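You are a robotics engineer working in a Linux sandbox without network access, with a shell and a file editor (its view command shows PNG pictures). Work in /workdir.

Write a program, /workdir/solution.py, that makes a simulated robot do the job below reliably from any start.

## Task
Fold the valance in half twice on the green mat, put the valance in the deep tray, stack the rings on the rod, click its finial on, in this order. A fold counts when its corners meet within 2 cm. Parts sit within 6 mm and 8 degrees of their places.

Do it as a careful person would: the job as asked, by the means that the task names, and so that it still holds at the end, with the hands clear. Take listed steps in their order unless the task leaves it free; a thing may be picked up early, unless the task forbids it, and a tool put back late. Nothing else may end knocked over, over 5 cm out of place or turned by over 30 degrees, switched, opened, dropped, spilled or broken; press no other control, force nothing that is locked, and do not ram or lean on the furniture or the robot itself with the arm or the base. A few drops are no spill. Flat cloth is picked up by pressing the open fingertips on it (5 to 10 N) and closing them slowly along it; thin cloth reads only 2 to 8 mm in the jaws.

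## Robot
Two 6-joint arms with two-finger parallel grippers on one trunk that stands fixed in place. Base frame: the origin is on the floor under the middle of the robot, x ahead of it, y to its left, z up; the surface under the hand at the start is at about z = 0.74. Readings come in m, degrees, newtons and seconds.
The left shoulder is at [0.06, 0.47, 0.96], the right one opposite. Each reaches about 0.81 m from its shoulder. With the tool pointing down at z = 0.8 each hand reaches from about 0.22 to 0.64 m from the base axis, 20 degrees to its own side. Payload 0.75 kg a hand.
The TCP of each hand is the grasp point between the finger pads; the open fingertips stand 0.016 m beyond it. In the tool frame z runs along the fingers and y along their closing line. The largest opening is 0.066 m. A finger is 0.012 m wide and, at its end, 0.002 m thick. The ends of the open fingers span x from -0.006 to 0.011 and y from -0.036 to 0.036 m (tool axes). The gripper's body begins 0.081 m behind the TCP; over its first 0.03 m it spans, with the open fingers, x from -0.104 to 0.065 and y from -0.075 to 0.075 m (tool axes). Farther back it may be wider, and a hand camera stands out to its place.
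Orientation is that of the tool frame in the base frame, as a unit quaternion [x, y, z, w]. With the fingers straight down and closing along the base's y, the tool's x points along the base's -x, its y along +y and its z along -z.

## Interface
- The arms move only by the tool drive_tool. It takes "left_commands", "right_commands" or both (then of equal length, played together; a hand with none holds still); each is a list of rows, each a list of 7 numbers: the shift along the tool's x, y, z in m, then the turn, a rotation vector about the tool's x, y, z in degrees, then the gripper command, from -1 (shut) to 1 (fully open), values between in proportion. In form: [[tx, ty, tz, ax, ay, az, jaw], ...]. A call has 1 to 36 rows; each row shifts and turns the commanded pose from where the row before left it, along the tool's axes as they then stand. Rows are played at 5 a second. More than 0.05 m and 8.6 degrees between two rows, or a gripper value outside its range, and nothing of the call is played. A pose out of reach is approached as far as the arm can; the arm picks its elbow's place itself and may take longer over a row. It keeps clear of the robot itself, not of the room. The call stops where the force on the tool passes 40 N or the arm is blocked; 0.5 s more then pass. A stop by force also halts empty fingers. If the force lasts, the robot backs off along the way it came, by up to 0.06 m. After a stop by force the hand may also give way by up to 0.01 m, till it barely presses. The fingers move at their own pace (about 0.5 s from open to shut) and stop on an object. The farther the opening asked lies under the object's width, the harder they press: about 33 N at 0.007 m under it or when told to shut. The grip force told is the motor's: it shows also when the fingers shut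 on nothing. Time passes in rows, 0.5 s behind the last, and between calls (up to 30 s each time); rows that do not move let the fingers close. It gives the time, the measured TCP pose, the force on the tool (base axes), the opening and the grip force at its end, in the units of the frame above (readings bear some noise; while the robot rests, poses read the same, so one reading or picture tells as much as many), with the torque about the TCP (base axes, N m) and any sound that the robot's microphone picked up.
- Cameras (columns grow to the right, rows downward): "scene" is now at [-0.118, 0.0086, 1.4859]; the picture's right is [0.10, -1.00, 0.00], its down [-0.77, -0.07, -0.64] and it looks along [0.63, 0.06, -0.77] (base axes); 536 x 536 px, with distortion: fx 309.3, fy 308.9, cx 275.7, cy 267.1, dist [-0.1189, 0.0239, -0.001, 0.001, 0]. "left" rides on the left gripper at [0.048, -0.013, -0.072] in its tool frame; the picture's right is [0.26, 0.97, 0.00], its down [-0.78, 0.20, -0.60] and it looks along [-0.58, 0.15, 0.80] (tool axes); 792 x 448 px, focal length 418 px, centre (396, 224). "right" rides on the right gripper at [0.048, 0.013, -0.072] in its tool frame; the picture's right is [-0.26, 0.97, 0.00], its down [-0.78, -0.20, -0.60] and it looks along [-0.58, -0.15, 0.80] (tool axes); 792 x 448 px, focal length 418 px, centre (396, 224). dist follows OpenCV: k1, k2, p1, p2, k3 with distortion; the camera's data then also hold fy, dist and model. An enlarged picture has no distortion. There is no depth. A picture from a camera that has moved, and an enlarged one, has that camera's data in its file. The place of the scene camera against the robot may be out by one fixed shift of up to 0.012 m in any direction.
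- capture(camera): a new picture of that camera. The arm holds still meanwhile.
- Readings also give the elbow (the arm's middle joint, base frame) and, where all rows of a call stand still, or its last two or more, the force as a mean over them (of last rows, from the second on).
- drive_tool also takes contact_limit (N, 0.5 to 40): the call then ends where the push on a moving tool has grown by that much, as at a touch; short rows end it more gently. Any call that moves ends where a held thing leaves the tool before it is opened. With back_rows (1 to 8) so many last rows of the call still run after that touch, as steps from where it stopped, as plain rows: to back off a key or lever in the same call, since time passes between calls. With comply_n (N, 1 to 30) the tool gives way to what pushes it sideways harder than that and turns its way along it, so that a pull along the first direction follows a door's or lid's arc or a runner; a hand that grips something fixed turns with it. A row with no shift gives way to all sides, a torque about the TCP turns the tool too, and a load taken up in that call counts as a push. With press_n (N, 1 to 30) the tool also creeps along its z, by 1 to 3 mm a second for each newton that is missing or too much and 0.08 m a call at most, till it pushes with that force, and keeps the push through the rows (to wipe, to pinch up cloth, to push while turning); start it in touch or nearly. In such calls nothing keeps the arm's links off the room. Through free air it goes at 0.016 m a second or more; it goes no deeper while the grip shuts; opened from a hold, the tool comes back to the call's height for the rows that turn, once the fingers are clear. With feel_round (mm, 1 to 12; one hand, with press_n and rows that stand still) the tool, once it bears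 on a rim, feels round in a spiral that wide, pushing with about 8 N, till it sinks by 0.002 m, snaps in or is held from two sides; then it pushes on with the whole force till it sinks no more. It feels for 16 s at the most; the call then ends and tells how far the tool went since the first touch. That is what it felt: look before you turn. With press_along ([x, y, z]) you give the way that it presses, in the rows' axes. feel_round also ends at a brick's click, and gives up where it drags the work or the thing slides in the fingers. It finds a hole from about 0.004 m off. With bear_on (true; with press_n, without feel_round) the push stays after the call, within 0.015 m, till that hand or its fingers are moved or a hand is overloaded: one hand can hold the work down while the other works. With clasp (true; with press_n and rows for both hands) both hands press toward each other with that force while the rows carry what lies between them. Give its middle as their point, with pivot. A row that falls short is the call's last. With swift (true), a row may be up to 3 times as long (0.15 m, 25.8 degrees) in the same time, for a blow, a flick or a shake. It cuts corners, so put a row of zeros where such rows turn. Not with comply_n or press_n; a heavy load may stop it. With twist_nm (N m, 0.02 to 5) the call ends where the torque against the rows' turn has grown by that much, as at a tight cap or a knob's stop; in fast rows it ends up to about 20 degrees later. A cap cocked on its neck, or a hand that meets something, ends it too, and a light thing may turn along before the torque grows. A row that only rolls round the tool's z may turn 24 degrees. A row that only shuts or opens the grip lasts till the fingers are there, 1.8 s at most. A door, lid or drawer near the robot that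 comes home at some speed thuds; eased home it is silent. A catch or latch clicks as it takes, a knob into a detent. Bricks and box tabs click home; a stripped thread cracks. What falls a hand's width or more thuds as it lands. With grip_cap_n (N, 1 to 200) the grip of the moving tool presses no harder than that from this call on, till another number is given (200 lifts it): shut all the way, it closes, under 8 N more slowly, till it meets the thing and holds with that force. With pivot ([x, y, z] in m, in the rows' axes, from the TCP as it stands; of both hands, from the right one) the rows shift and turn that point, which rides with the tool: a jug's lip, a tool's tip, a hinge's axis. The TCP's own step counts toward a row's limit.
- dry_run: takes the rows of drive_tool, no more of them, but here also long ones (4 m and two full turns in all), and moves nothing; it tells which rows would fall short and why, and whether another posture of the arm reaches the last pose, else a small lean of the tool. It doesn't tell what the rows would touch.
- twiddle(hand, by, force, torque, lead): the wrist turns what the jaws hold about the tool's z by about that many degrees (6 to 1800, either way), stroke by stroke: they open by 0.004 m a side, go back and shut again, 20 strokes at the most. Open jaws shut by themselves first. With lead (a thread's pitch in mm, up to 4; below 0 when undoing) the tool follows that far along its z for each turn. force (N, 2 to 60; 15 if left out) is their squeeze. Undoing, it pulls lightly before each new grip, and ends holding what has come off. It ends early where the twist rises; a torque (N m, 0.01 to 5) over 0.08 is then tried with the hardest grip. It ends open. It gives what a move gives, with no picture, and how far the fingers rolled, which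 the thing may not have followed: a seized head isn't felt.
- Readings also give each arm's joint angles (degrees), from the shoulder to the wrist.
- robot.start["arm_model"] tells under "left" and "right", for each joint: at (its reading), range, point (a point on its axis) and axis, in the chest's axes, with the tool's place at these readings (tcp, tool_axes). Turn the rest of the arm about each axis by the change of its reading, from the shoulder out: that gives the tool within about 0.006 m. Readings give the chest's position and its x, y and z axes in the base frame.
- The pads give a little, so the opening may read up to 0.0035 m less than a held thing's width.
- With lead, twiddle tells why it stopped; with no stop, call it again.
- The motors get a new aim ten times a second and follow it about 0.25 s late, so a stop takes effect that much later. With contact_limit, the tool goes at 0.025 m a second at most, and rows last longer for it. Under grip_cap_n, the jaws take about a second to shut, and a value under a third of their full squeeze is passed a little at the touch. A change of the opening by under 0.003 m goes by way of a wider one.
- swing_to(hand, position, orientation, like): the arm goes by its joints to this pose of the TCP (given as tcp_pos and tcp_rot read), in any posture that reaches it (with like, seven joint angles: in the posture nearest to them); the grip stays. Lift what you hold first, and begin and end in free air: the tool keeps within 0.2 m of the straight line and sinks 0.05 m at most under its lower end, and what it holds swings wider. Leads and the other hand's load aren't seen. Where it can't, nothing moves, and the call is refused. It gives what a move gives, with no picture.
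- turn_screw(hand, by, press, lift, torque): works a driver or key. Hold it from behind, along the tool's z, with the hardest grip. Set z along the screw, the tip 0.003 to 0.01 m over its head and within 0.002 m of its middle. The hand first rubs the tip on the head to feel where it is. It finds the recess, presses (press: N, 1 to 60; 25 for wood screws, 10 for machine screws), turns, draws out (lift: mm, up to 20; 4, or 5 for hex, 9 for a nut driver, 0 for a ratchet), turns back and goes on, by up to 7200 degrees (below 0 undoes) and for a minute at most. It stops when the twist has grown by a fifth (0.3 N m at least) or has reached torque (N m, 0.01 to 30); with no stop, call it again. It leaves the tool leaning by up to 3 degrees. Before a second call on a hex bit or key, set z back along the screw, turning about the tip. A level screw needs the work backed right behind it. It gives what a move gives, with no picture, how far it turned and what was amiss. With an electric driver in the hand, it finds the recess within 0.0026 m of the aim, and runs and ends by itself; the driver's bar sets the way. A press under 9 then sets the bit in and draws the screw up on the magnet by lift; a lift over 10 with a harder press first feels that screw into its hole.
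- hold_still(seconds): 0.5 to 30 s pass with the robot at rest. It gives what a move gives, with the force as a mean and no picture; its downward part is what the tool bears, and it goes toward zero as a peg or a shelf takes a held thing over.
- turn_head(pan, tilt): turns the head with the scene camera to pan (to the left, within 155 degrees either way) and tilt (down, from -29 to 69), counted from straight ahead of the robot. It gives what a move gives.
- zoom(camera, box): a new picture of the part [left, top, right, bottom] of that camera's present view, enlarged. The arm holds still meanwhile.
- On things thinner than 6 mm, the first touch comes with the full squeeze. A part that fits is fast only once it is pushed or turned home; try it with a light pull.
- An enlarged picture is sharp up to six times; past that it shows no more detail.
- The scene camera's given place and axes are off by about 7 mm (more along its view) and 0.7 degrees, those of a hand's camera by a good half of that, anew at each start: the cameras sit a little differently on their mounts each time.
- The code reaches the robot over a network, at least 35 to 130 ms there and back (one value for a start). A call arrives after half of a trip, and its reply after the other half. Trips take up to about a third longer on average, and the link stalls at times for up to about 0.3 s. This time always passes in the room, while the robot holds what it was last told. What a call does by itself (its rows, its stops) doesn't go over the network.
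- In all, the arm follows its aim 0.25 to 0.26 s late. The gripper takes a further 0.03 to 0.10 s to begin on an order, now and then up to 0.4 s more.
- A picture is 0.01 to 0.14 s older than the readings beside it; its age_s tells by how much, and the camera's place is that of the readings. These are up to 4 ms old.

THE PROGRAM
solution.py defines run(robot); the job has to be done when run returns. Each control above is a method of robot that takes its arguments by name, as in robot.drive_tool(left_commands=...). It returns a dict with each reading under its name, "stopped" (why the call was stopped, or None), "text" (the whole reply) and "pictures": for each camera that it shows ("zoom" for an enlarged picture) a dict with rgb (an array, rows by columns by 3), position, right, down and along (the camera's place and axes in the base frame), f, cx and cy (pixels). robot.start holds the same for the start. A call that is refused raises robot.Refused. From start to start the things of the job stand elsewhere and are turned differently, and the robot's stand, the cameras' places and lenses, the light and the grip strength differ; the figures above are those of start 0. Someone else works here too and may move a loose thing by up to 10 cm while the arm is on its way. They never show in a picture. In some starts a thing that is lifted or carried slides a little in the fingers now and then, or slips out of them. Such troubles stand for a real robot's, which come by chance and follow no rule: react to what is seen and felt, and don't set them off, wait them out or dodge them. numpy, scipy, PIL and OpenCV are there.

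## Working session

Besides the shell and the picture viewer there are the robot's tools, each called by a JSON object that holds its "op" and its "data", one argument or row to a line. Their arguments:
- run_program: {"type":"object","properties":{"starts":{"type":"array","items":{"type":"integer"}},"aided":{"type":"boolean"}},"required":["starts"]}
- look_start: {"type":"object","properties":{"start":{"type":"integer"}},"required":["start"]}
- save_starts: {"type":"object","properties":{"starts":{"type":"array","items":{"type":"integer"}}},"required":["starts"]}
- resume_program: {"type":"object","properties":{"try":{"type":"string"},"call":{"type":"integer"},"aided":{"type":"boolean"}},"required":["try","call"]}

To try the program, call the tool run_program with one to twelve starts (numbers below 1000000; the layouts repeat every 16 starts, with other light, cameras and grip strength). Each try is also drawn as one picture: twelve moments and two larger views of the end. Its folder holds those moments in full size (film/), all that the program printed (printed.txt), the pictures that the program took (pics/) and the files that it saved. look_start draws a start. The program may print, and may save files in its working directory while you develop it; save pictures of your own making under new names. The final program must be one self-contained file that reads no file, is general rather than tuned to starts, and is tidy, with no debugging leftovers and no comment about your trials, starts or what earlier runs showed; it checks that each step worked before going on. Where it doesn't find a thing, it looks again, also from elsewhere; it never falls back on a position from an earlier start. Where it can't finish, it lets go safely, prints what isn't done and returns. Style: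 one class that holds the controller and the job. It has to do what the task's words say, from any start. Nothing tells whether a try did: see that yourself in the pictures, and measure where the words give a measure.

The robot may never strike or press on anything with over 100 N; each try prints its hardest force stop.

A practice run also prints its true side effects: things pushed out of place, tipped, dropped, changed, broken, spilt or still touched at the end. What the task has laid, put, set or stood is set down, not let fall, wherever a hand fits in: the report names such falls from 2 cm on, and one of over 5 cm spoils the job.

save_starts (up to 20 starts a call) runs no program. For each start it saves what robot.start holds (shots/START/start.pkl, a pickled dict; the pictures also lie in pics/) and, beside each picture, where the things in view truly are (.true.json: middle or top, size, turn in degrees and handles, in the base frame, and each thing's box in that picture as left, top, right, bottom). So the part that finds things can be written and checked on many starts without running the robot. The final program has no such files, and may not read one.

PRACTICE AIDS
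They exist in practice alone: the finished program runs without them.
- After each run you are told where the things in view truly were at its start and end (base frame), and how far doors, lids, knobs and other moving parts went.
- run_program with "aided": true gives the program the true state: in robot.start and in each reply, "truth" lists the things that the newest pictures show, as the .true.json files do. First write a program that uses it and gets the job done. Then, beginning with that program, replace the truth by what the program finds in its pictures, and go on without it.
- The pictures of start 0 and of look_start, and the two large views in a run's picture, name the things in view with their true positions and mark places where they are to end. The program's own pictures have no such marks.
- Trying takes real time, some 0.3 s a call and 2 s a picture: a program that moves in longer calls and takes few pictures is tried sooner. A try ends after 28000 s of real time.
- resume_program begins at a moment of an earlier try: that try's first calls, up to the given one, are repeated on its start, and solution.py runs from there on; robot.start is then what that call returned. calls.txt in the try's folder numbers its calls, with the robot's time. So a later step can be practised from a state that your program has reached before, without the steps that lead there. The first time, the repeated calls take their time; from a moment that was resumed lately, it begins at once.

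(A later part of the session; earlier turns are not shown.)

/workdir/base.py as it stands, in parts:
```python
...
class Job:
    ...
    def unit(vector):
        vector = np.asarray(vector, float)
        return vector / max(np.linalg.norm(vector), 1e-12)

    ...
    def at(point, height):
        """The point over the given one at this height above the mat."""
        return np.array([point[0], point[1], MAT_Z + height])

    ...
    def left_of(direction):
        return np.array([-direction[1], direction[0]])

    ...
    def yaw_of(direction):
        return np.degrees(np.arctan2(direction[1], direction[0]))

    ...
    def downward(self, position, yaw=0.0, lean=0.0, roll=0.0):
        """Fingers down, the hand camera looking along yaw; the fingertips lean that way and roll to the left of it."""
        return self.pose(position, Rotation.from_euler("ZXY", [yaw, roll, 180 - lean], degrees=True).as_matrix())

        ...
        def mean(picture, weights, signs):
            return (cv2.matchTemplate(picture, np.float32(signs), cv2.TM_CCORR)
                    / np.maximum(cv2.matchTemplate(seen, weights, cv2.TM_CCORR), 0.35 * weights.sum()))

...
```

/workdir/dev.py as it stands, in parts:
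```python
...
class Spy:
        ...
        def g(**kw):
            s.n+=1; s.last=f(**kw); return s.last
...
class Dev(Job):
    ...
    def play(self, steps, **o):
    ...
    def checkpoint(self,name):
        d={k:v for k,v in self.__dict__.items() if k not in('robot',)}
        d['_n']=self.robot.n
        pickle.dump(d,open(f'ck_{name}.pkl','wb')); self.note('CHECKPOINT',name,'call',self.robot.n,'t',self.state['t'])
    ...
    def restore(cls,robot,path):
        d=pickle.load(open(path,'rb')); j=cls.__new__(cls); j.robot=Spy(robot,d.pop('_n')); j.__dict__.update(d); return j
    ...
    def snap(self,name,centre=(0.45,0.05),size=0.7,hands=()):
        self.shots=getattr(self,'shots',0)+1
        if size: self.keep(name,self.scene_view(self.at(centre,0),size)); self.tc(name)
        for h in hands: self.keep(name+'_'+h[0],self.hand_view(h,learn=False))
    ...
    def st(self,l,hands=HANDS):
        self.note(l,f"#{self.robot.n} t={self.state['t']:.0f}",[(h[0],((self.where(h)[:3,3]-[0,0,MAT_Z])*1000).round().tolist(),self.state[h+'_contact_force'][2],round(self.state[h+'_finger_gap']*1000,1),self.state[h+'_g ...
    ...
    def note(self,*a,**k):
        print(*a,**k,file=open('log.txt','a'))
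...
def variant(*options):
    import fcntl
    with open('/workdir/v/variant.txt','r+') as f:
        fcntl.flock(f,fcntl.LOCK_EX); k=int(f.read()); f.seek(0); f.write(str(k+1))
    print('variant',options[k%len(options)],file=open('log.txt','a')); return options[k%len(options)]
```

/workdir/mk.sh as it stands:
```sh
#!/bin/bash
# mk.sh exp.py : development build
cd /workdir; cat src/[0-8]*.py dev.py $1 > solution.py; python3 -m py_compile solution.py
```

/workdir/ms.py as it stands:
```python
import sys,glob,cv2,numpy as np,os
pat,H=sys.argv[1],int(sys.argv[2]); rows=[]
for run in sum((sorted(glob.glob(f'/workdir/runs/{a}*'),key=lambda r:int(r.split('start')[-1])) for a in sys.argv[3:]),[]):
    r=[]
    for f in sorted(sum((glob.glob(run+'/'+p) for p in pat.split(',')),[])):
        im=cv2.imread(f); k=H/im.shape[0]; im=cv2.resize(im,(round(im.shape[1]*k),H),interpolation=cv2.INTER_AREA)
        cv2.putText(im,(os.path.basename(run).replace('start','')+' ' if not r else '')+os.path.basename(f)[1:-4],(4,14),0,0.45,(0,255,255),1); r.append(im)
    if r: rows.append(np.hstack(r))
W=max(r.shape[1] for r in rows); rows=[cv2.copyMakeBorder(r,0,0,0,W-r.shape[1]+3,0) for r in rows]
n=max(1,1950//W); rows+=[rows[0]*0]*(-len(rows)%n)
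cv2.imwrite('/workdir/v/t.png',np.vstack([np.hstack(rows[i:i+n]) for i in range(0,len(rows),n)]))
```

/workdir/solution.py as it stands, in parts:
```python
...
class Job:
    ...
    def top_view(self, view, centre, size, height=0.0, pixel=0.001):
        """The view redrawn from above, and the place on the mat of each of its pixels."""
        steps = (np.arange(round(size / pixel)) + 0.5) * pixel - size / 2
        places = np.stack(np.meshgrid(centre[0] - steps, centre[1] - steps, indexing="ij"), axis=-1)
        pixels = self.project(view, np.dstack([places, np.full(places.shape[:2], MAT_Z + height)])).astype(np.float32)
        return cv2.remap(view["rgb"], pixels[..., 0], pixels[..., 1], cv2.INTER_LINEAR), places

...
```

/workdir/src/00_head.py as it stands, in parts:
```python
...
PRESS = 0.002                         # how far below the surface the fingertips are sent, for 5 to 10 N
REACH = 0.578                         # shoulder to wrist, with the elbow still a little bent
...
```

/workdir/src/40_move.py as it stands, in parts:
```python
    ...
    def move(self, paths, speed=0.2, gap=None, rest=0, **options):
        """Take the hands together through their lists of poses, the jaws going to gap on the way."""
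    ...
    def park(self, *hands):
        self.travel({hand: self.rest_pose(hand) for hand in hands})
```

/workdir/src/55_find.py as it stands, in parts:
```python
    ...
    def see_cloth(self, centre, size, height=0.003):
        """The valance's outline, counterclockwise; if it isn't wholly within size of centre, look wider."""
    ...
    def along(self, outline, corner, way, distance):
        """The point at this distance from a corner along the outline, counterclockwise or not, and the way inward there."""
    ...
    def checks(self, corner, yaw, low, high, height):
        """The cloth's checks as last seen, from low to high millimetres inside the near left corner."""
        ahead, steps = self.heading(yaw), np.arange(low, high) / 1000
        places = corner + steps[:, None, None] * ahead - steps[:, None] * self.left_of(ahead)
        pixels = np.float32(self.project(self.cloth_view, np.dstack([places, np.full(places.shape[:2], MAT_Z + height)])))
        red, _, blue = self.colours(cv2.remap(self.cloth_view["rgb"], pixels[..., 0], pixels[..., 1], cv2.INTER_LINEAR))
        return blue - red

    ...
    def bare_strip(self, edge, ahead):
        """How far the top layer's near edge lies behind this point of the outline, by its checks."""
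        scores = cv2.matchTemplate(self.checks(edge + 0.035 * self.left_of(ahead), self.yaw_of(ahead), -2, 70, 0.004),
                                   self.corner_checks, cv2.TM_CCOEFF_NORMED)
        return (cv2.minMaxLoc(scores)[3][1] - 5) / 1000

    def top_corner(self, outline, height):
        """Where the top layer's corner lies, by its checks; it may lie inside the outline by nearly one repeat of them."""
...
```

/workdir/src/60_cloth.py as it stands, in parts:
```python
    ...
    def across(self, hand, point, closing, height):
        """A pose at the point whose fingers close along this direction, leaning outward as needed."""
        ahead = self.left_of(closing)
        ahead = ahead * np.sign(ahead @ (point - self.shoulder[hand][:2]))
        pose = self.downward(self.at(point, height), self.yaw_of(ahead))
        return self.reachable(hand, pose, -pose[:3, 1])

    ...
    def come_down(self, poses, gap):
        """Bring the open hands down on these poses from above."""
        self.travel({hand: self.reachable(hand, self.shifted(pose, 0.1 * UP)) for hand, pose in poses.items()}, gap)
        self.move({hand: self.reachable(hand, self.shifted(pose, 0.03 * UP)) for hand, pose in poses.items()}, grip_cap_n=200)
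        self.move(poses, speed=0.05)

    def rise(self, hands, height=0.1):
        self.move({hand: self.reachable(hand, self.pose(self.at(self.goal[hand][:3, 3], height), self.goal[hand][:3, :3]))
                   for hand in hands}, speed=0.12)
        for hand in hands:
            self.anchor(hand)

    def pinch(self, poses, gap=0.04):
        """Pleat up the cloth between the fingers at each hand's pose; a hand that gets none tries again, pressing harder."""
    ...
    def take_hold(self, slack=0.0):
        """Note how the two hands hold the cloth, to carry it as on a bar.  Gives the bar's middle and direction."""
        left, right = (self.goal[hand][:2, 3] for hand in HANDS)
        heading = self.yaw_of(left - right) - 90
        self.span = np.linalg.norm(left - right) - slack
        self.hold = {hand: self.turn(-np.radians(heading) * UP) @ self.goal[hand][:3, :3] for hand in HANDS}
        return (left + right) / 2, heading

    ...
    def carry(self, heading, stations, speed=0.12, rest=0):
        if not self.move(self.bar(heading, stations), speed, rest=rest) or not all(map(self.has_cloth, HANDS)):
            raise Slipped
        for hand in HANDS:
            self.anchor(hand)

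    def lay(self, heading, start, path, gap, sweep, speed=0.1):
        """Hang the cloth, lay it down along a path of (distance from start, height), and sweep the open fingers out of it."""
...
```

View /workdir/v/t.png

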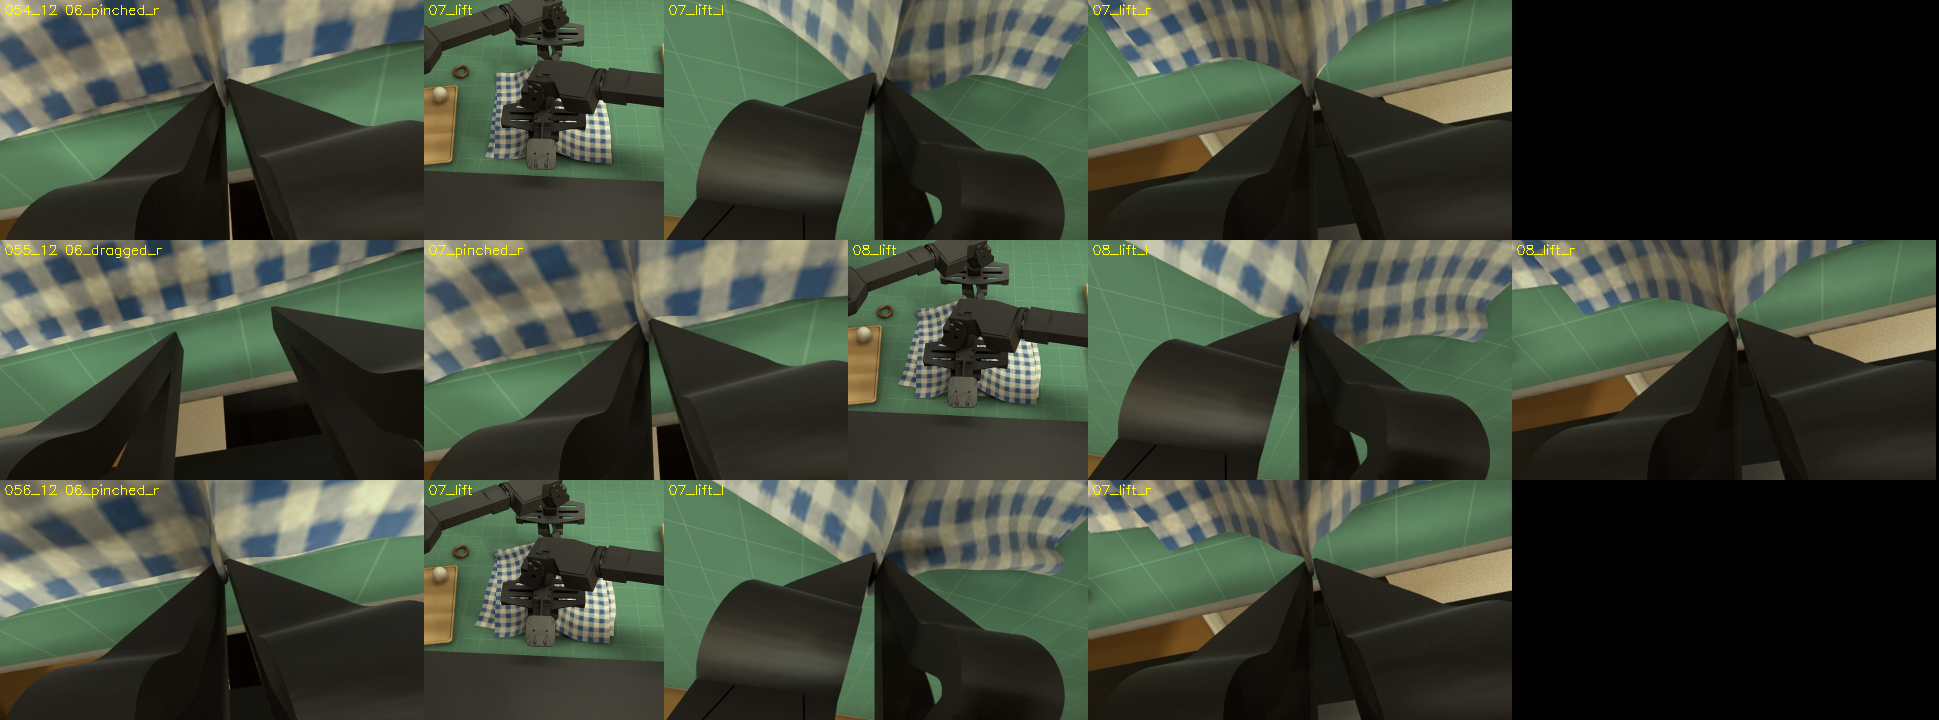

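```bash
cd /workdir; cat > rel.py <<'E'
import glob,sys,re,ast,numpy as np
for run in sum((sorted(glob.glob(f'/workdir/runs/{a}*'),key=lambda r:int(r.split('start')[-1])) for a in sys.argv[2:]),[]):
    L=open(run+'/log.txt').read().split('\n'); out=[run.split('/')[-1].replace('start','')]; seen={}
    for l in L:
        if l.startswith('variant'): out.append(re.sub(r"[{}' ]|0\.0+(?=[1-9])",'',l[8:]))
        if l.startswith('scooped'): out.append('sc'+'/'.join(re.findall(r'\], \S+, (\S+),',l)))
        if l.startswith('FAILED'): out.append(l)
        m=re.match(r'TRUTH (\w+) (\[\[.*\]\]) top (\S+) open (\S+) gaps (.*)',l)
        if m and m[1] in sys.argv[1].split(','):
            c=np.array(ast.literal_eval(m[2])); g=ast.literal_eval(m[5])
            if m[1][:2]=='f1': s=f'| {m[1]} A-B {c[0,0]-c[1,0]},{c[0,1]-c[1,1]} D-C {c[3,0]-c[2,0]},{c[3,1]-c[2,1]} ={max(g[:2])}'
            else: r=np.int32(np.round(c-c.mean(0))); s=f'| {m[1]} x'+','.join(map(str,r[:,0]))+' y'+','.join(map(str,r[:,1]))+f' ={max(g)}'
            if m[1] in seen and len(sys.argv[1].split(','))>1 and not sys.argv[1].endswith(',all'): out[seen[m[1]]]=s
            else: seen[m[1]]=len(out); out.append(s)
    p=open(run+'/printed.txt').read()
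    if 'Traceback' in p: out.append(p.strip().split('\n')[-1])
    if 'OUT OF REACH' in p: out.append('OOR')
    print(*out)
E
python3 rel.py f1,f2,in 053 054; python3 - <<'E'
import glob,cv2,numpy as np,re
ims=[]
for s in (2,3,5,6,9,10,11,12):
    n=sum(1 for l in open(f'runs/053_start{s}/log.txt') if l.startswith('TRUTH home'))
    f=sorted(glob.glob(f'runs/053_start{s}/s*_cloth.png'))[-n-1]
    im=cv2.resize(cv2.imread(f),(400,400),interpolation=cv2.INTER_AREA); cv2.putText(im,str(s),(4,18),0,0.7,(0,255,255),2); ims.append(im)
cv2.imwrite('v/t.png',np.vstack([np.hstack(ims[:4]),np.hstack(ims[4:])]))
E
```

```text
053_2 d1:15,d2:15,h:0.0 | f1 A-B -1,-15 D-C -1,-16 =16 | f2 x12,-3,-7,-3 y12,-4,2,-10 =28 sc2.7/4.9 | in x8,-8,-2,1 y-15,-4,14,4 =33
053_3 d1:15,d2:15,h:0.0 | f1 A-B -1,-15 D-C 0,-19 =19 | f2 x3,-1,-4,3 y4,-2,5,-8 =15 sc3.5/2.9 | in x1,-4,-2,6 y-3,0,10,-7 =20
053_4 t1:9,left:5,h:0.0 | f1 A-B -3,-10 D-C -22,-13 =30 | f2 x11,11,-10,-13 y0,24,-2,-22 =53 sc2.4/4.9 FAILED Slipped() OOR
053_5 t1:9,d1:15,d2:15,left:5 | f1 A-B -3,-13 D-C -2,-17 =17 | f2 x10,-4,-4,-2 y-11,1,13,-3 =27 sc2.4/7.9 | in x10,-4,-4,-2 y-12,-4,15,0 =30
053_6  | f1 A-B -3,-15 D-C -16,-16 =27 | f2 x4,2,-4,-1 y-8,4,8,-4 =20 sc9.9/6.2 | in x1,2,4,-6 y3,6,16,-26 =44
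053_7 t1:9,d1:15,d2:15,left:5 | f1 A-B -19,-3 D-C -4,-7 =20 | f2 x-103,115,78,-90 y37,-96,-2,62 =259 sc0.0/0.2 FAILED Slipped() OOR
053_8 t1:9,d1:15,d2:15,left:5 FAILED Failed('no flap')
053_9 t1:9,left:5,h:0.0 | f1 A-B -2,-11 D-C -1,-16 =16 | f2 x11,-3,-4,-4 y-13,3,14,-3 =31 sc3.6/4.4 | in x6,-4,-2,0 y-24,-8,24,8 =49
053_10  | f1 A-B -5,-11 D-C -18,-17 =29 | f2 x13,0,-7,-6 y8,-4,5,-10 =27 sc3.7/5.9 | in x4,0,-4,0 y7,-3,5,-9 =18
053_11 d1:15,d2:15,h:0.0 | f1 A-B -2,-12 D-C -3,-15 =15 | f2 x6,-2,-1,-4 y9,-3,5,-11 =24 sc2.4/4.2 | in x5,-6,1,1 y0,-13,11,1 =25
053_12  | f1 A-B -4,-13 D-C -2,-16 =16 | f2 x-4,2,-2,3 y0,-1,6,-5 =12 sc3.6/3.4 | in x-8,2,0,6 y-9,-4,14,-2 =25
053_13 t1:9,left:5,h:0.0 FAILED Slipped() OOR
054_12 to:0,inset:1,lean:0 | f1 A-B -4,-13 D-C -2,-16 =16 | f2 x6,0,-4,-2 y11,-2,5,-14 =27
```

View /workdir/v/t.png

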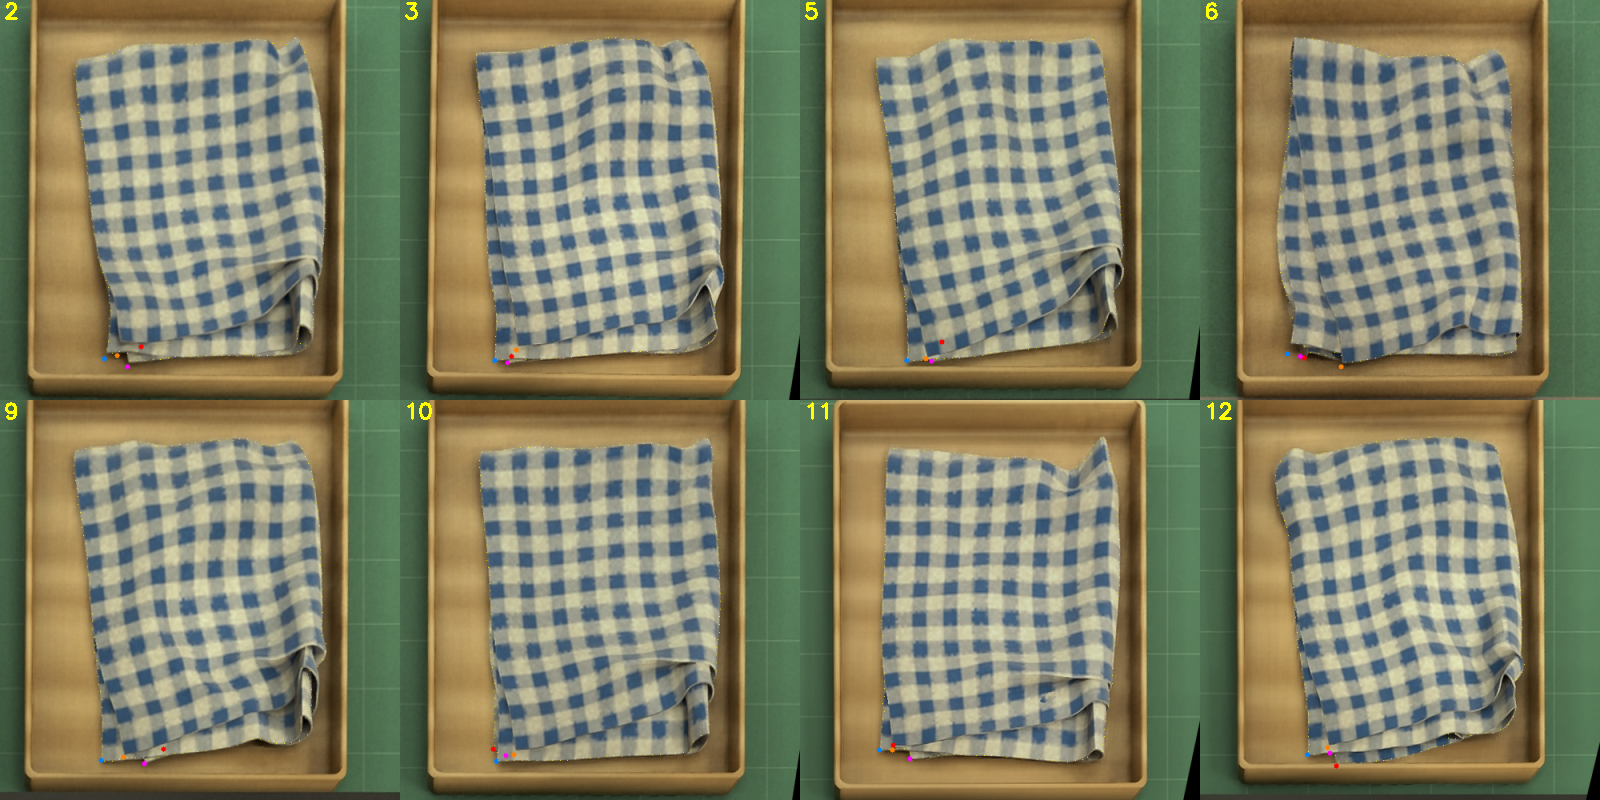

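```bash
cd /workdir; cat > e39.py <<'E'
def run(robot):
    V=variant(dict(dx=0.008,dy=0.014,at=0.014,y=0.0),dict(dx=0.003,dy=0.014,at=0.014,y=0.0),dict(dx=0.008,dy=0.014,at=0.02,y=0.1))
    j=Dev.restore(robot,'/workdir/runs/053_start12/ck_fold1.pkl'); self=j
    def look():
        outline=j.see_cloth((0.38,j.lane),0.5)
        corners = self.corners(outline)
        near, far = (self.along(outline, corners[start], 1, np.linalg.norm(corners[start] - corners[end]) / 2)[0] for start, end in ((3, 0), (1, 2)))
        ahead = self.unit(far - near)
        bare=j.bare_strip(near,ahead); s,top=j.top_corner(outline,0.004); j.note('near',near*1000,'bare',bare,'top',(top-corners[3])*1000)
        return near,far,ahead,bare
    j.stage='f1'; near,far,ahead,bare=look()
    def over(distance, height, left=0):
        return self.downward(self.at(near + distance * ahead+left*self.left_of(ahead), height), self.yaw_of(-ahead))
    self.come_down({"right": over(bare+V['at'], -0.001,V['y']-0.007)}, 0.04); j.st('on',['right'])
    self.move({"right": over(bare+V['at']+V['dx'], -0.001,V['y']+V['dy']-0.007)}, speed=0.02,rest=1); j.st('dragged',['right'])
    j.rise(['right']); j.park('right')
    j.stage='f1b'; near,far,ahead,bare=look()
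    j.pinch({"right": over(np.clip(bare-0.011,0,0.006), -PRESS),"left": self.across("left", far - 0.018 * ahead, self.left_of(ahead), -PRESS)})
    middle, heading = self.take_hold(-0.002)
    self.carry(heading, [(*middle, 0.08)])
    self.carry(-90, [(*middle, 0.2)])
    self.lay(-90, np.array([middle[0], self.lane + 0.157]), [(-0.018, 0.185), (-0.006, 0.16), (0.072, 0.1), (0.132, 0.045), (0.162, 0.014)],0.028, [(0.192, 0.025), (0.192, 0.1)])
    j.checkpoint('fold2'); j.stage='f2'; j.see_cloth((0.38,j.lane+0.08),0.4)
E
echo -n 0 > v/variant.txt; ./mk.sh e39.py
```

```text
(no output)
```

{"op": "resume_program", "data": {
  "try": "053_start12",
  "call": 49,
  "aided": true
}}

```text
start 12: the program ran to its end; ended at 133 s after 21 calls; force stops 0; side effects: none; picture: runs/057_start12/film.png
truly, at the start (base frame, m): valance middle [0.434, 0.011, 0.746], its own corners [[0.379, -0.011, 0.742], [0.331, -0.235, 0.745], [0.425, 0.037, 0.754], [0.553, 0.255, 0.742]], 60% lying open; green mat top [0.612, 0.019, 0.74], turned -90.0 degrees; order tray top [0.443, -0.374, 0.745], turned -93.0 degrees; curtain ring rod middle [0.564, 0.403, 0.785], turned -23.0 degrees; curtain ring middle [0.34, 0.377, 0.75], turned -72.0 degrees; curtain ring middle [0.371, 0.544, 0.745], turned -168.0 degrees; curtain ring middle [0.493, 0.271, 0.745], turned -88.0 degrees; curtain ring middle [0.276, 0.366, 0.75], turned 33.0 degrees; curtain ring middle [0.32, 0.465, 0.745], turned 135.0 degrees; ball finial middle [0.408, 0.304, 0.76], turned -81.0 degrees; curtain ring tray middle [0.331, 0.327, 0.744], turned -81.0 degrees
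truly, at the end (base frame, m): valance middle [0.375, 0.107, 0.746], its own corners [[0.254, 0.185, 0.741], [0.261, 0.188, 0.742], [0.259, 0.194, 0.743], [0.271, 0.191, 0.749]], 26% lying open; green mat top [0.612, 0.019, 0.74], turned -90.0 degrees; order tray top [0.443, -0.374, 0.745], turned -93.0 degrees; curtain ring rod middle [0.564, 0.403, 0.785], turned -23.0 degrees; curtain ring middle [0.34, 0.377, 0.75], turned -72.0 degrees; curtain ring middle [0.371, 0.544, 0.745], turned -168.0 degrees; curtain ring middle [0.493, 0.271, 0.745], turned -88.0 degrees; curtain ring middle [0.276, 0.366, 0.75], turned 33.0 degrees; curtain ring middle [0.32, 0.465, 0.745], turned 135.0 degrees; ball finial middle [0.408, 0.304, 0.76], turned -81.0 degrees; curtain ring tray middle [0.331, 0.327, 0.744], turned -81.0 degrees; deep tray middle [0.443, -0.374, 0.755], turned -93.0 degrees; bobbin case middle [0.35, -0.62, 0.747], turned -90.0 degrees; hem guide middle [0.275, -0.664, 0.748], turned -90.0 degrees; bobbin cover middle [0.445, -0.625, 0.758], turned -90.0 degrees; wound bobbin middle [0.35, -0.69, 0.746], turned -90.0 degrees
```

{"op": "resume_program", "data": {
  "try": "053_start12",
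  "call": 49,
  "aided": true
}}

```text
start 12: the program ran to its end; ended at 138 s after 21 calls; force stops 0; side effects: none; picture: runs/058_start12/film.png
truly, at the start (base frame, m): valance middle [0.434, 0.011, 0.746], its own corners [[0.379, -0.011, 0.742], [0.331, -0.235, 0.745], [0.425, 0.037, 0.754], [0.553, 0.255, 0.742]], 60% lying open; green mat top [0.612, 0.019, 0.74], turned -90.0 degrees; order tray top [0.443, -0.374, 0.745], turned -93.0 degrees; curtain ring rod middle [0.564, 0.403, 0.785], turned -23.0 degrees; curtain ring middle [0.34, 0.377, 0.75], turned -72.0 degrees; curtain ring middle [0.371, 0.544, 0.745], turned -168.0 degrees; curtain ring middle [0.493, 0.271, 0.745], turned -88.0 degrees; curtain ring middle [0.276, 0.366, 0.75], turned 33.0 degrees; curtain ring middle [0.32, 0.465, 0.745], turned 135.0 degrees; ball finial middle [0.408, 0.304, 0.76], turned -81.0 degrees; curtain ring tray middle [0.331, 0.327, 0.744], turned -81.0 degrees
truly, at the end (base frame, m): valance middle [0.376, 0.103, 0.746], its own corners [[0.254, 0.176, 0.741], [0.253, 0.161, 0.749], [0.27, 0.207, 0.741], [0.275, 0.196, 0.744]], 27% lying open; green mat top [0.612, 0.019, 0.74], turned -90.0 degrees; order tray top [0.443, -0.374, 0.745], turned -93.0 degrees; curtain ring rod middle [0.564, 0.403, 0.785], turned -23.0 degrees; curtain ring middle [0.34, 0.377, 0.75], turned -72.0 degrees; curtain ring middle [0.371, 0.544, 0.745], turned -168.0 degrees; curtain ring middle [0.493, 0.271, 0.745], turned -88.0 degrees; curtain ring middle [0.276, 0.366, 0.75], turned 33.0 degrees; curtain ring middle [0.32, 0.465, 0.745], turned 135.0 degrees; ball finial middle [0.408, 0.304, 0.76], turned -81.0 degrees; curtain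 ring tray middle [0.331, 0.327, 0.744], turned -81.0 degrees; deep tray middle [0.443, -0.374, 0.755], turned -93.0 degrees; bobbin case middle [0.35, -0.62, 0.747], turned -90.0 degrees; hem guide middle [0.275, -0.664, 0.748], turned -90.0 degrees; bobbin cover middle [0.445, -0.625, 0.758], turned -90.0 degrees; wound bobbin middle [0.35, -0.69, 0.746], turned -90.0 degrees
```

{"op": "resume_program", "data": {
  "try": "053_start12",
  "call": 49,
  "aided": true
}}

```text
start 12: the program ran to its end; ended at 134 s after 22 calls; force stops 0; side effects: none; picture: runs/059_start12/film.png
truly, at the start (base frame, m): valance middle [0.434, 0.011, 0.746], its own corners [[0.379, -0.011, 0.742], [0.331, -0.235, 0.745], [0.425, 0.037, 0.754], [0.553, 0.255, 0.742]], 60% lying open; green mat top [0.612, 0.019, 0.74], turned -90.0 degrees; order tray top [0.443, -0.374, 0.745], turned -93.0 degrees; curtain ring rod middle [0.564, 0.403, 0.785], turned -23.0 degrees; curtain ring middle [0.34, 0.377, 0.75], turned -72.0 degrees; curtain ring middle [0.371, 0.544, 0.745], turned -168.0 degrees; curtain ring middle [0.493, 0.271, 0.745], turned -88.0 degrees; curtain ring middle [0.276, 0.366, 0.75], turned 33.0 degrees; curtain ring middle [0.32, 0.465, 0.745], turned 135.0 degrees; ball finial middle [0.408, 0.304, 0.76], turned -81.0 degrees; curtain ring tray middle [0.331, 0.327, 0.744], turned -81.0 degrees
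truly, at the end (base frame, m): valance middle [0.373, 0.105, 0.746], its own corners [[0.263, 0.196, 0.741], [0.26, 0.188, 0.743], [0.259, 0.196, 0.744], [0.259, 0.178, 0.746]], 26% lying open; green mat top [0.612, 0.019, 0.74], turned -90.0 degrees; order tray top [0.443, -0.374, 0.745], turned -93.0 degrees; curtain ring rod middle [0.564, 0.403, 0.785], turned -23.0 degrees; curtain ring middle [0.34, 0.377, 0.75], turned -72.0 degrees; curtain ring middle [0.371, 0.544, 0.745], turned -168.0 degrees; curtain ring middle [0.493, 0.271, 0.745], turned -88.0 degrees; curtain ring middle [0.276, 0.366, 0.75], turned 33.0 degrees; curtain ring middle [0.32, 0.465, 0.745], turned 135.0 degrees; ball finial middle [0.408, 0.304, 0.76], turned -81.0 degrees; curtain ring tray middle [0.331, 0.327, 0.744], turned -81.0 degrees; deep tray middle [0.443, -0.374, 0.755], turned -93.0 degrees; bobbin case middle [0.35, -0.62, 0.747], turned -90.0 degrees; hem guide middle [0.275, -0.664, 0.748], turned -90.0 degrees; bobbin cover middle [0.445, -0.625, 0.758], turned -90.0 degrees; wound bobbin middle [0.35, -0.69, 0.746], turned -90.0 degrees
OUT OF REACH 53
OUT OF REACH 54
```

```bash
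cd /workdir; python3 rel.py f1,f1b,f2 057 058 059; for r in 057 058 059; do grep -E '^(near|on|dragged|pinched|CHECK)' runs/${r}_*/log.txt | cut -c1-150; done; python3 ms.py 's*_cloth.png' 400 057 058 059
```

```text
057_12 dx:8,dy:14,at:14,y:0.0 | f1 A-B -4,-13 D-C -2,-16 =16 | f1b A-B -7,-5 D-C -2,-17 =17 | f2 x-7,0,-2,10 y-4,-2,4,2 =20
058_12 dx:3,dy:14,at:14,y:0.0 | f1 A-B -4,-13 D-C -2,-16 =16 | f1b A-B -4,-11 D-C -2,-15 =15 | f2 x-9,-10,7,12 y-9,-24,22,11 =50
059_12 dx:8,dy:14,at:2,y:0.1 | f1 A-B -4,-13 D-C -2,-16 =16 | f1b A-B -4,-13 D-C -2,-16 =16 | f2 x3,0,-1,-1 y6,-2,6,-12 =19 OOR
near [251.5  33.6] bare 0.01 top [ -0.9 -15. ]
on #53 t=93 [('r', [275.0, 28.0, 3.0], 6.8, 39.8, 0.0)]
dragged #54 t=95 [('r', [281.0, 42.0, 3.0], 3.4, 39.8, 0.0)]
near [253.4  40. ] bare 0.011 top [ -1.  -17.1]
pinched #62 t=115 [('r', [254.0, 43.0, 2.0], 6.4, 2.6, 8.6), ('l', [480.0, 31.0, 2.0], 5.1, 2.3, 8.1)]
CHECKPOINT fold2 call 69 t 133.4
near [251.5  33.6] bare 0.01 top [ -0.9 -15. ]
on #53 t=93 [('r', [276.0, 29.0, 3.0], 7.3, 39.5, 0.0)]
dragged #54 t=95 [('r', [280.0, 40.0, 3.0], 5.2, 39.5, 0.0)]
near [254.5  40.5] bare 0.01 top [  0.1 -15. ]
pinched #62 t=115 [('r', [256.0, 44.0, 2.0], 3.5, 2.1, 7.8), ('l', [481.0, 33.0, 2.0], 3.7, 2.3, 8.7)]
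CHECKPOINT fold2 call 69 t 138.1
near [251.5  33.6] bare 0.01 top [ -0.9 -15. ]
on #53 t=93 [('r', [282.0, 127.0, 19.0], 0.5, 39.8, 0.0)]
dragged #54 t=94 [('r', [281.0, 126.0, 19.0], -0.8, 39.8, 0.0)]
near [251.5  33.8] bare 0.01 top [  0.1 -15. ]
pinched #63 t=115 [('r', [253.0, 37.0, 2.0], 8.1, 2.6, 8.3), ('l', [479.0, 32.0, 2.0], 3.4, 2.3, 7.9)]
CHECKPOINT fold2 call 70 t 133.8
```

View /workdir/v/t.png

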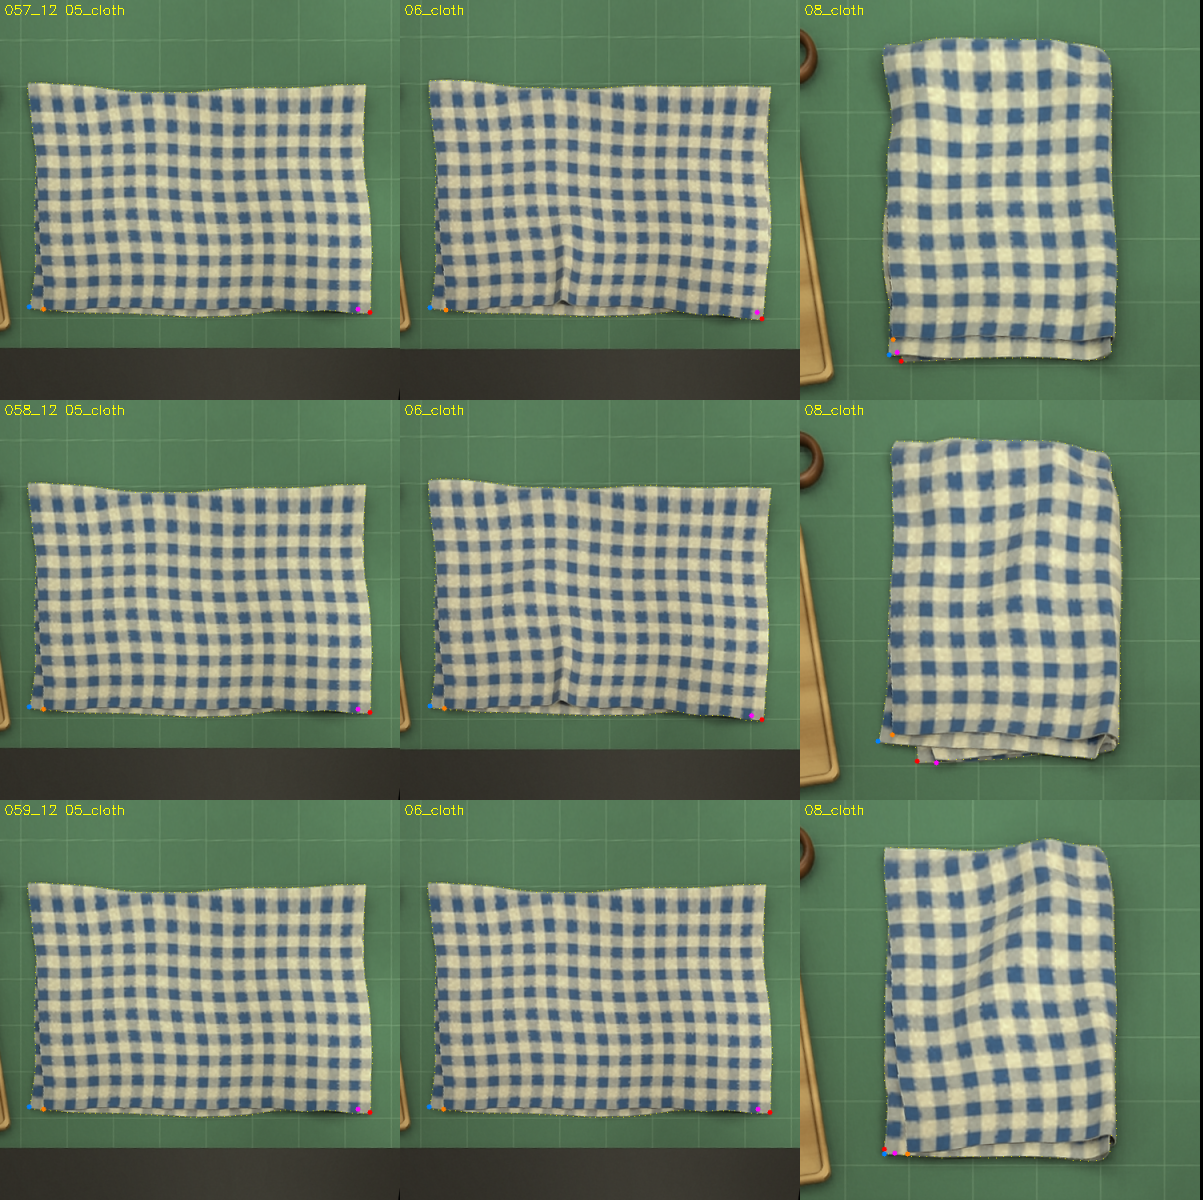

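```bash
cd /workdir; for s in 4 5 7 12; do grep 'TRUTH open' runs/053_start$s/log.txt | tail -1 | cut -c1-170; done; python3 - <<'E'
import pickle,numpy as np,cv2
exec(open('solution.py').read())
j=Job.__new__(Job); ims=[]
for s in (5,12):
    v,tr,off=pickle.load(open(f'runs/053_start{s}/s03_cloth.pkl','rb'))
    t=[x for x in tr if x['name']=='valance'][0]; print({k:t[k] for k in t if k not in('box',)})
    rgb,pl=j.top_view(v,(0.51,0.035),0.56,0.002,0.0006); im=np.clip(rgb,0,255).astype(np.uint8)[...,::-1].copy()
    ims.append(im[:,100:-100])
cv2.imwrite('v/t.png',np.hstack(ims))
E
```

```text
TRUTH open [[270, -136, 1], [740, -128, 4], [762, 199, 1], [287, 213, 4]] top 0.756 open 0.98 gaps [470, 475, 595, 349, 328, 567]
TRUTH open [[269, -130, 1], [745, -136, 5], [769, 199, 1], [293, 218, 5]] top 0.752 open 1.0 gaps [476, 476, 599, 349, 336, 574]
TRUTH open [[278, -136, 8], [741, -139, 4], [768, 200, 3], [293, 212, 5]] top 0.752 open 0.98 gaps [463, 475, 594, 348, 340, 569]
TRUTH open [[270, -132, 1], [745, -135, 6], [765, 202, 6], [290, 214, 4]] top 0.75 open 0.99 gaps [475, 475, 597, 347, 338, 573]
{'name': 'valance', 'centre': [0.518, 0.035, 0.741], 'corners': [[0.266, -0.132, 0.741], [0.742, -0.138, 0.745], [0.766, 0.197, 0.741], [0.29, 0.216, 0.745]], 'top_z': 0.752, 'own_corners': [[0.266, -0.132, 0.741], [0.742, -0.138, 0.745], [0.766, 0.197, 0.741], [0.29, 0.216, 0.745]], 'lies_open': 1.0}
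{'name': 'valance', 'centre': [0.519, 0.036, 0.741], 'corners': [[0.27, -0.131, 0.741], [0.745, -0.134, 0.746], [0.765, 0.203, 0.746], [0.29, 0.215, 0.744]], 'top_z': 0.75, 'own_corners': [[0.27, -0.131, 0.741], [0.745, -0.134, 0.746], [0.765, 0.203, 0.746], [0.29, 0.215, 0.744]], 'lies_open': 0.99}
```

View /workdir/v/t.png

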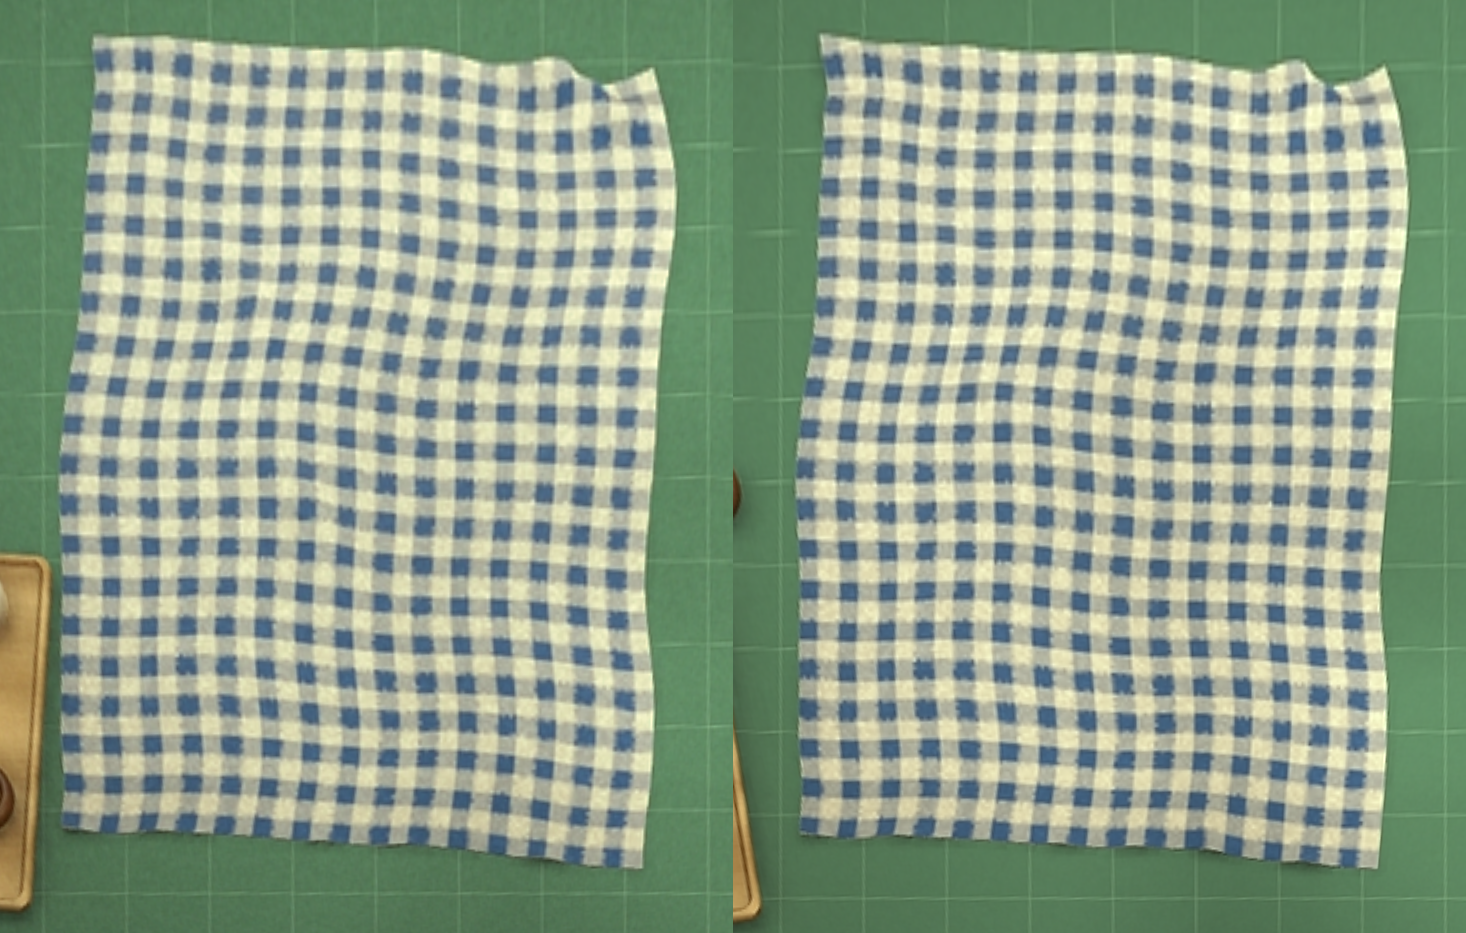

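```bash
cd /workdir; python3 - <<'E'
def sub(f,a,b):
    s=open(f).read(); assert a in s,(f,a); open(f,'w').write(s.replace(a,b))
sub('src/55_find.py','''self.checks(edge + 0.035 * self.left_of(ahead), self.yaw_of(ahead), -2, 70, 0.004)''','''self.checks(edge + 0.035 * self.left_of(ahead), self.yaw_of(ahead), 1, 66, 0.004)''')
sub('src/55_find.py','''[3][1] - 5) / 1000''','''[3][1] - 2) / 1000''')
E
cat > e40.py <<'E'
def run(robot):
    V=variant(dict(dx=0.0,dy=0.010,at=0.02),dict(dx=0.007,dy=0.010,at=0.02),dict(dx=0.0,dy=0.010,at=0.08))
    j=Dev.restore(robot,'/workdir/runs/053_start12/ck_fold1.pkl'); self=j
    def look():
        outline=j.see_cloth((0.38,j.lane),0.5)
        corners = self.corners(outline)
        near, far = (self.along(outline, corners[start], 1, np.linalg.norm(corners[start] - corners[end]) / 2)[0] for start, end in ((3, 0), (1, 2)))
        ahead = self.unit(far - near)
        bare=j.bare_strip(near,ahead); s,top=j.top_corner(outline,0.004); j.note('near',near*1000,'bare',bare,'top',(top-corners[3])*1000)
        return outline,corners
    j.stage='f1'; outline,corners=look()
    for n in range(2):
        edge,inward=j.along(outline,corners[3],-1,V['at']); ahead=j.left_of(inward)
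        pin=edge+0.005*inward
        def pose(dx,dy):
            span=(0.044-dy)*inward+dx*ahead
            return j.across('left',pin+span/2,j.unit(span),-PRESS),np.linalg.norm(span)-0.002
        p,g=pose(0,0); j.come_down({'left':p},g); j.st('on',['left'])
        j.play({'left':[pose(V['dx']*k,V['dy']*k) for k in (1/3,2/3,1,1)]}); j.st('dragged',['left']); j.snap('f1held',(0.38,j.lane),0.5,['left'])
        j.rise(['left']); j.park('left')
        j.stage='f1'+'bc'[n]; outline,corners=look()
E
echo -n 0 > v/variant.txt; ./mk.sh e40.py
```

```text
(no output)
```

{"op": "resume_program", "data": {
  "try": "053_start12",
  "call": 49,
  "aided": true
}}

```text
start 12: the program ran to its end; ended at 106 s after 19 calls; force stops 0; side effects: none; picture: runs/060_start12/film.png
truly, at the start (base frame, m): valance middle [0.434, 0.011, 0.746], its own corners [[0.379, -0.011, 0.742], [0.331, -0.235, 0.745], [0.425, 0.037, 0.754], [0.553, 0.255, 0.742]], 60% lying open; green mat top [0.612, 0.019, 0.74], turned -90.0 degrees; order tray top [0.443, -0.374, 0.745], turned -93.0 degrees; curtain ring rod middle [0.564, 0.403, 0.785], turned -23.0 degrees; curtain ring middle [0.34, 0.377, 0.75], turned -72.0 degrees; curtain ring middle [0.371, 0.544, 0.745], turned -168.0 degrees; curtain ring middle [0.493, 0.271, 0.745], turned -88.0 degrees; curtain ring middle [0.276, 0.366, 0.75], turned 33.0 degrees; curtain ring middle [0.32, 0.465, 0.745], turned 135.0 degrees; ball finial middle [0.408, 0.304, 0.76], turned -81.0 degrees; curtain ring tray middle [0.331, 0.327, 0.744], turned -81.0 degrees
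truly, at the end (base frame, m): valance middle [0.373, 0.038, 0.742], its own corners [[0.251, -0.139, 0.742], [0.256, -0.13, 0.741], [0.267, 0.223, 0.741], [0.266, 0.213, 0.744]], 51% lying open; green mat top [0.612, 0.019, 0.74], turned -90.0 degrees; order tray top [0.443, -0.374, 0.745], turned -93.0 degrees; curtain ring rod middle [0.564, 0.403, 0.785], turned -23.0 degrees; curtain ring middle [0.34, 0.377, 0.75], turned -72.0 degrees; curtain ring middle [0.371, 0.544, 0.745], turned -168.0 degrees; curtain ring middle [0.493, 0.271, 0.745], turned -88.0 degrees; curtain ring middle [0.276, 0.366, 0.75], turned 33.0 degrees; curtain ring middle [0.32, 0.465, 0.745], turned 135.0 degrees; ball finial middle [0.408, 0.304, 0.76], turned -81.0 degrees; curtain ring tray middle [0.331, 0.327, 0.744], turned -81.0 degrees; deep tray middle [0.443, -0.374, 0.755], turned -93.0 degrees; bobbin case middle [0.35, -0.62, 0.747], turned -90.0 degrees; hem guide middle [0.275, -0.664, 0.748], turned -90.0 degrees; bobbin cover middle [0.445, -0.625, 0.758], turned -90.0 degrees; wound bobbin middle [0.35, -0.69, 0.746], turned -90.0 degrees
```

{"op": "resume_program", "data": {
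  "try": "053_start12",
  "call": 49,
  "aided": true
}}

```text
start 12: the program ran to its end; ended at 107 s after 19 calls; force stops 0; side effects: none; picture: runs/061_start12/film.png
truly, at the start (base frame, m): valance middle [0.434, 0.011, 0.746], its own corners [[0.379, -0.011, 0.742], [0.331, -0.235, 0.745], [0.425, 0.037, 0.754], [0.553, 0.255, 0.742]], 60% lying open; green mat top [0.612, 0.019, 0.74], turned -90.0 degrees; order tray top [0.443, -0.374, 0.745], turned -93.0 degrees; curtain ring rod middle [0.564, 0.403, 0.785], turned -23.0 degrees; curtain ring middle [0.34, 0.377, 0.75], turned -72.0 degrees; curtain ring middle [0.371, 0.544, 0.745], turned -168.0 degrees; curtain ring middle [0.493, 0.271, 0.745], turned -88.0 degrees; curtain ring middle [0.276, 0.366, 0.75], turned 33.0 degrees; curtain ring middle [0.32, 0.465, 0.745], turned 135.0 degrees; ball finial middle [0.408, 0.304, 0.76], turned -81.0 degrees; curtain ring tray middle [0.331, 0.327, 0.744], turned -81.0 degrees
truly, at the end (base frame, m): valance middle [0.374, 0.037, 0.742], its own corners [[0.252, -0.139, 0.742], [0.257, -0.132, 0.741], [0.264, 0.22, 0.741], [0.268, 0.21, 0.745]], 50% lying open; green mat top [0.612, 0.019, 0.74], turned -90.0 degrees; order tray top [0.443, -0.374, 0.745], turned -93.0 degrees; curtain ring rod middle [0.564, 0.403, 0.785], turned -23.0 degrees; curtain ring middle [0.34, 0.377, 0.75], turned -72.0 degrees; curtain ring middle [0.371, 0.544, 0.745], turned -168.0 degrees; curtain ring middle [0.493, 0.271, 0.745], turned -88.0 degrees; curtain ring middle [0.276, 0.366, 0.75], turned 33.0 degrees; curtain ring middle [0.32, 0.465, 0.745], turned 135.0 degrees; ball finial middle [0.408, 0.304, 0.76], turned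 -81.0 degrees; curtain ring tray middle [0.331, 0.327, 0.744], turned -81.0 degrees; deep tray middle [0.443, -0.374, 0.755], turned -93.0 degrees; bobbin case middle [0.35, -0.62, 0.747], turned -90.0 degrees; hem guide middle [0.275, -0.664, 0.748], turned -90.0 degrees; bobbin cover middle [0.445, -0.625, 0.758], turned -90.0 degrees; wound bobbin middle [0.35, -0.69, 0.746], turned -90.0 degrees
```

```bash
cd /workdir; python3 rel.py f1,f1held,f1b,f1c,all 060 061; for r in 060 061; do grep -E '^(near|on|dragged|pinched|CHECK)' runs/${r}_*/log.txt | cut -c1-150; done; python3 ms.py 's*_cloth.png,s*_l.png' 270 060 061
```

```text
060_12 dx:0.0,dy:1,at:2 | f1 A-B -4,-13 D-C -2,-16 =16 | f1held A-B -3,-12 D-C -1,-17 =18 | f1b A-B -3,-11 D-C -2,-13 =13 | f1held A-B -5,-9 D-C -1,-16 =17 | f1c A-B -5,-9 D-C -1,-10 =10
061_12 dx:7,dy:1,at:2 | f1 A-B -4,-13 D-C -2,-16 =16 | f1held A-B -4,-12 D-C 1,-15 =15 | f1b A-B -4,-12 D-C 0,-13 =13 | f1held A-B -5,-8 D-C 5,-16 =17 | f1c A-B -5,-7 D-C 4,-10 =11
near [251.5  33.6] bare 0.01 top [ -0.9 -15. ]
on #53 t=90 [('l', [277.0, 187.0, 2.0], 11.8, 41.1, 0.0)]
dragged #54 t=91 [('l', [279.0, 186.0, 2.0], 3.3, 32.0, 1.0)]
near [252.5  35.4] bare 0.009 top [ -0. -13.]
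on #62 t=100 [('l', [280.0, 187.0, 1.0], 7.1, 41.3, 0.1)]
dragged #63 t=102 [('l', [282.0, 190.0, 2.0], 5.4, 32.0, 0.1)]
near [252.5  41. ] bare 0.009 top [  0.8 -10. ]
near [251.5  33.6] bare 0.01 top [ -0.9 -15. ]
on #53 t=90 [('l', [277.0, 187.0, 2.0], 11.9, 41.1, 0.0)]
dragged #54 t=92 [('l', [282.0, 188.0, 2.0], 3.8, 33.0, 0.1)]
near [253.4  35. ] bare 0.01 top [  2.7 -12.9]
on #62 t=101 [('l', [280.0, 186.0, 2.0], 8.3, 41.6, 0.1)]
dragged #63 t=103 [('l', [283.0, 187.0, 2.0], 4.6, 31.7, 1.3)]
near [253.5  38.9] bare 0.011 top [ 6.9 -8.1]
```

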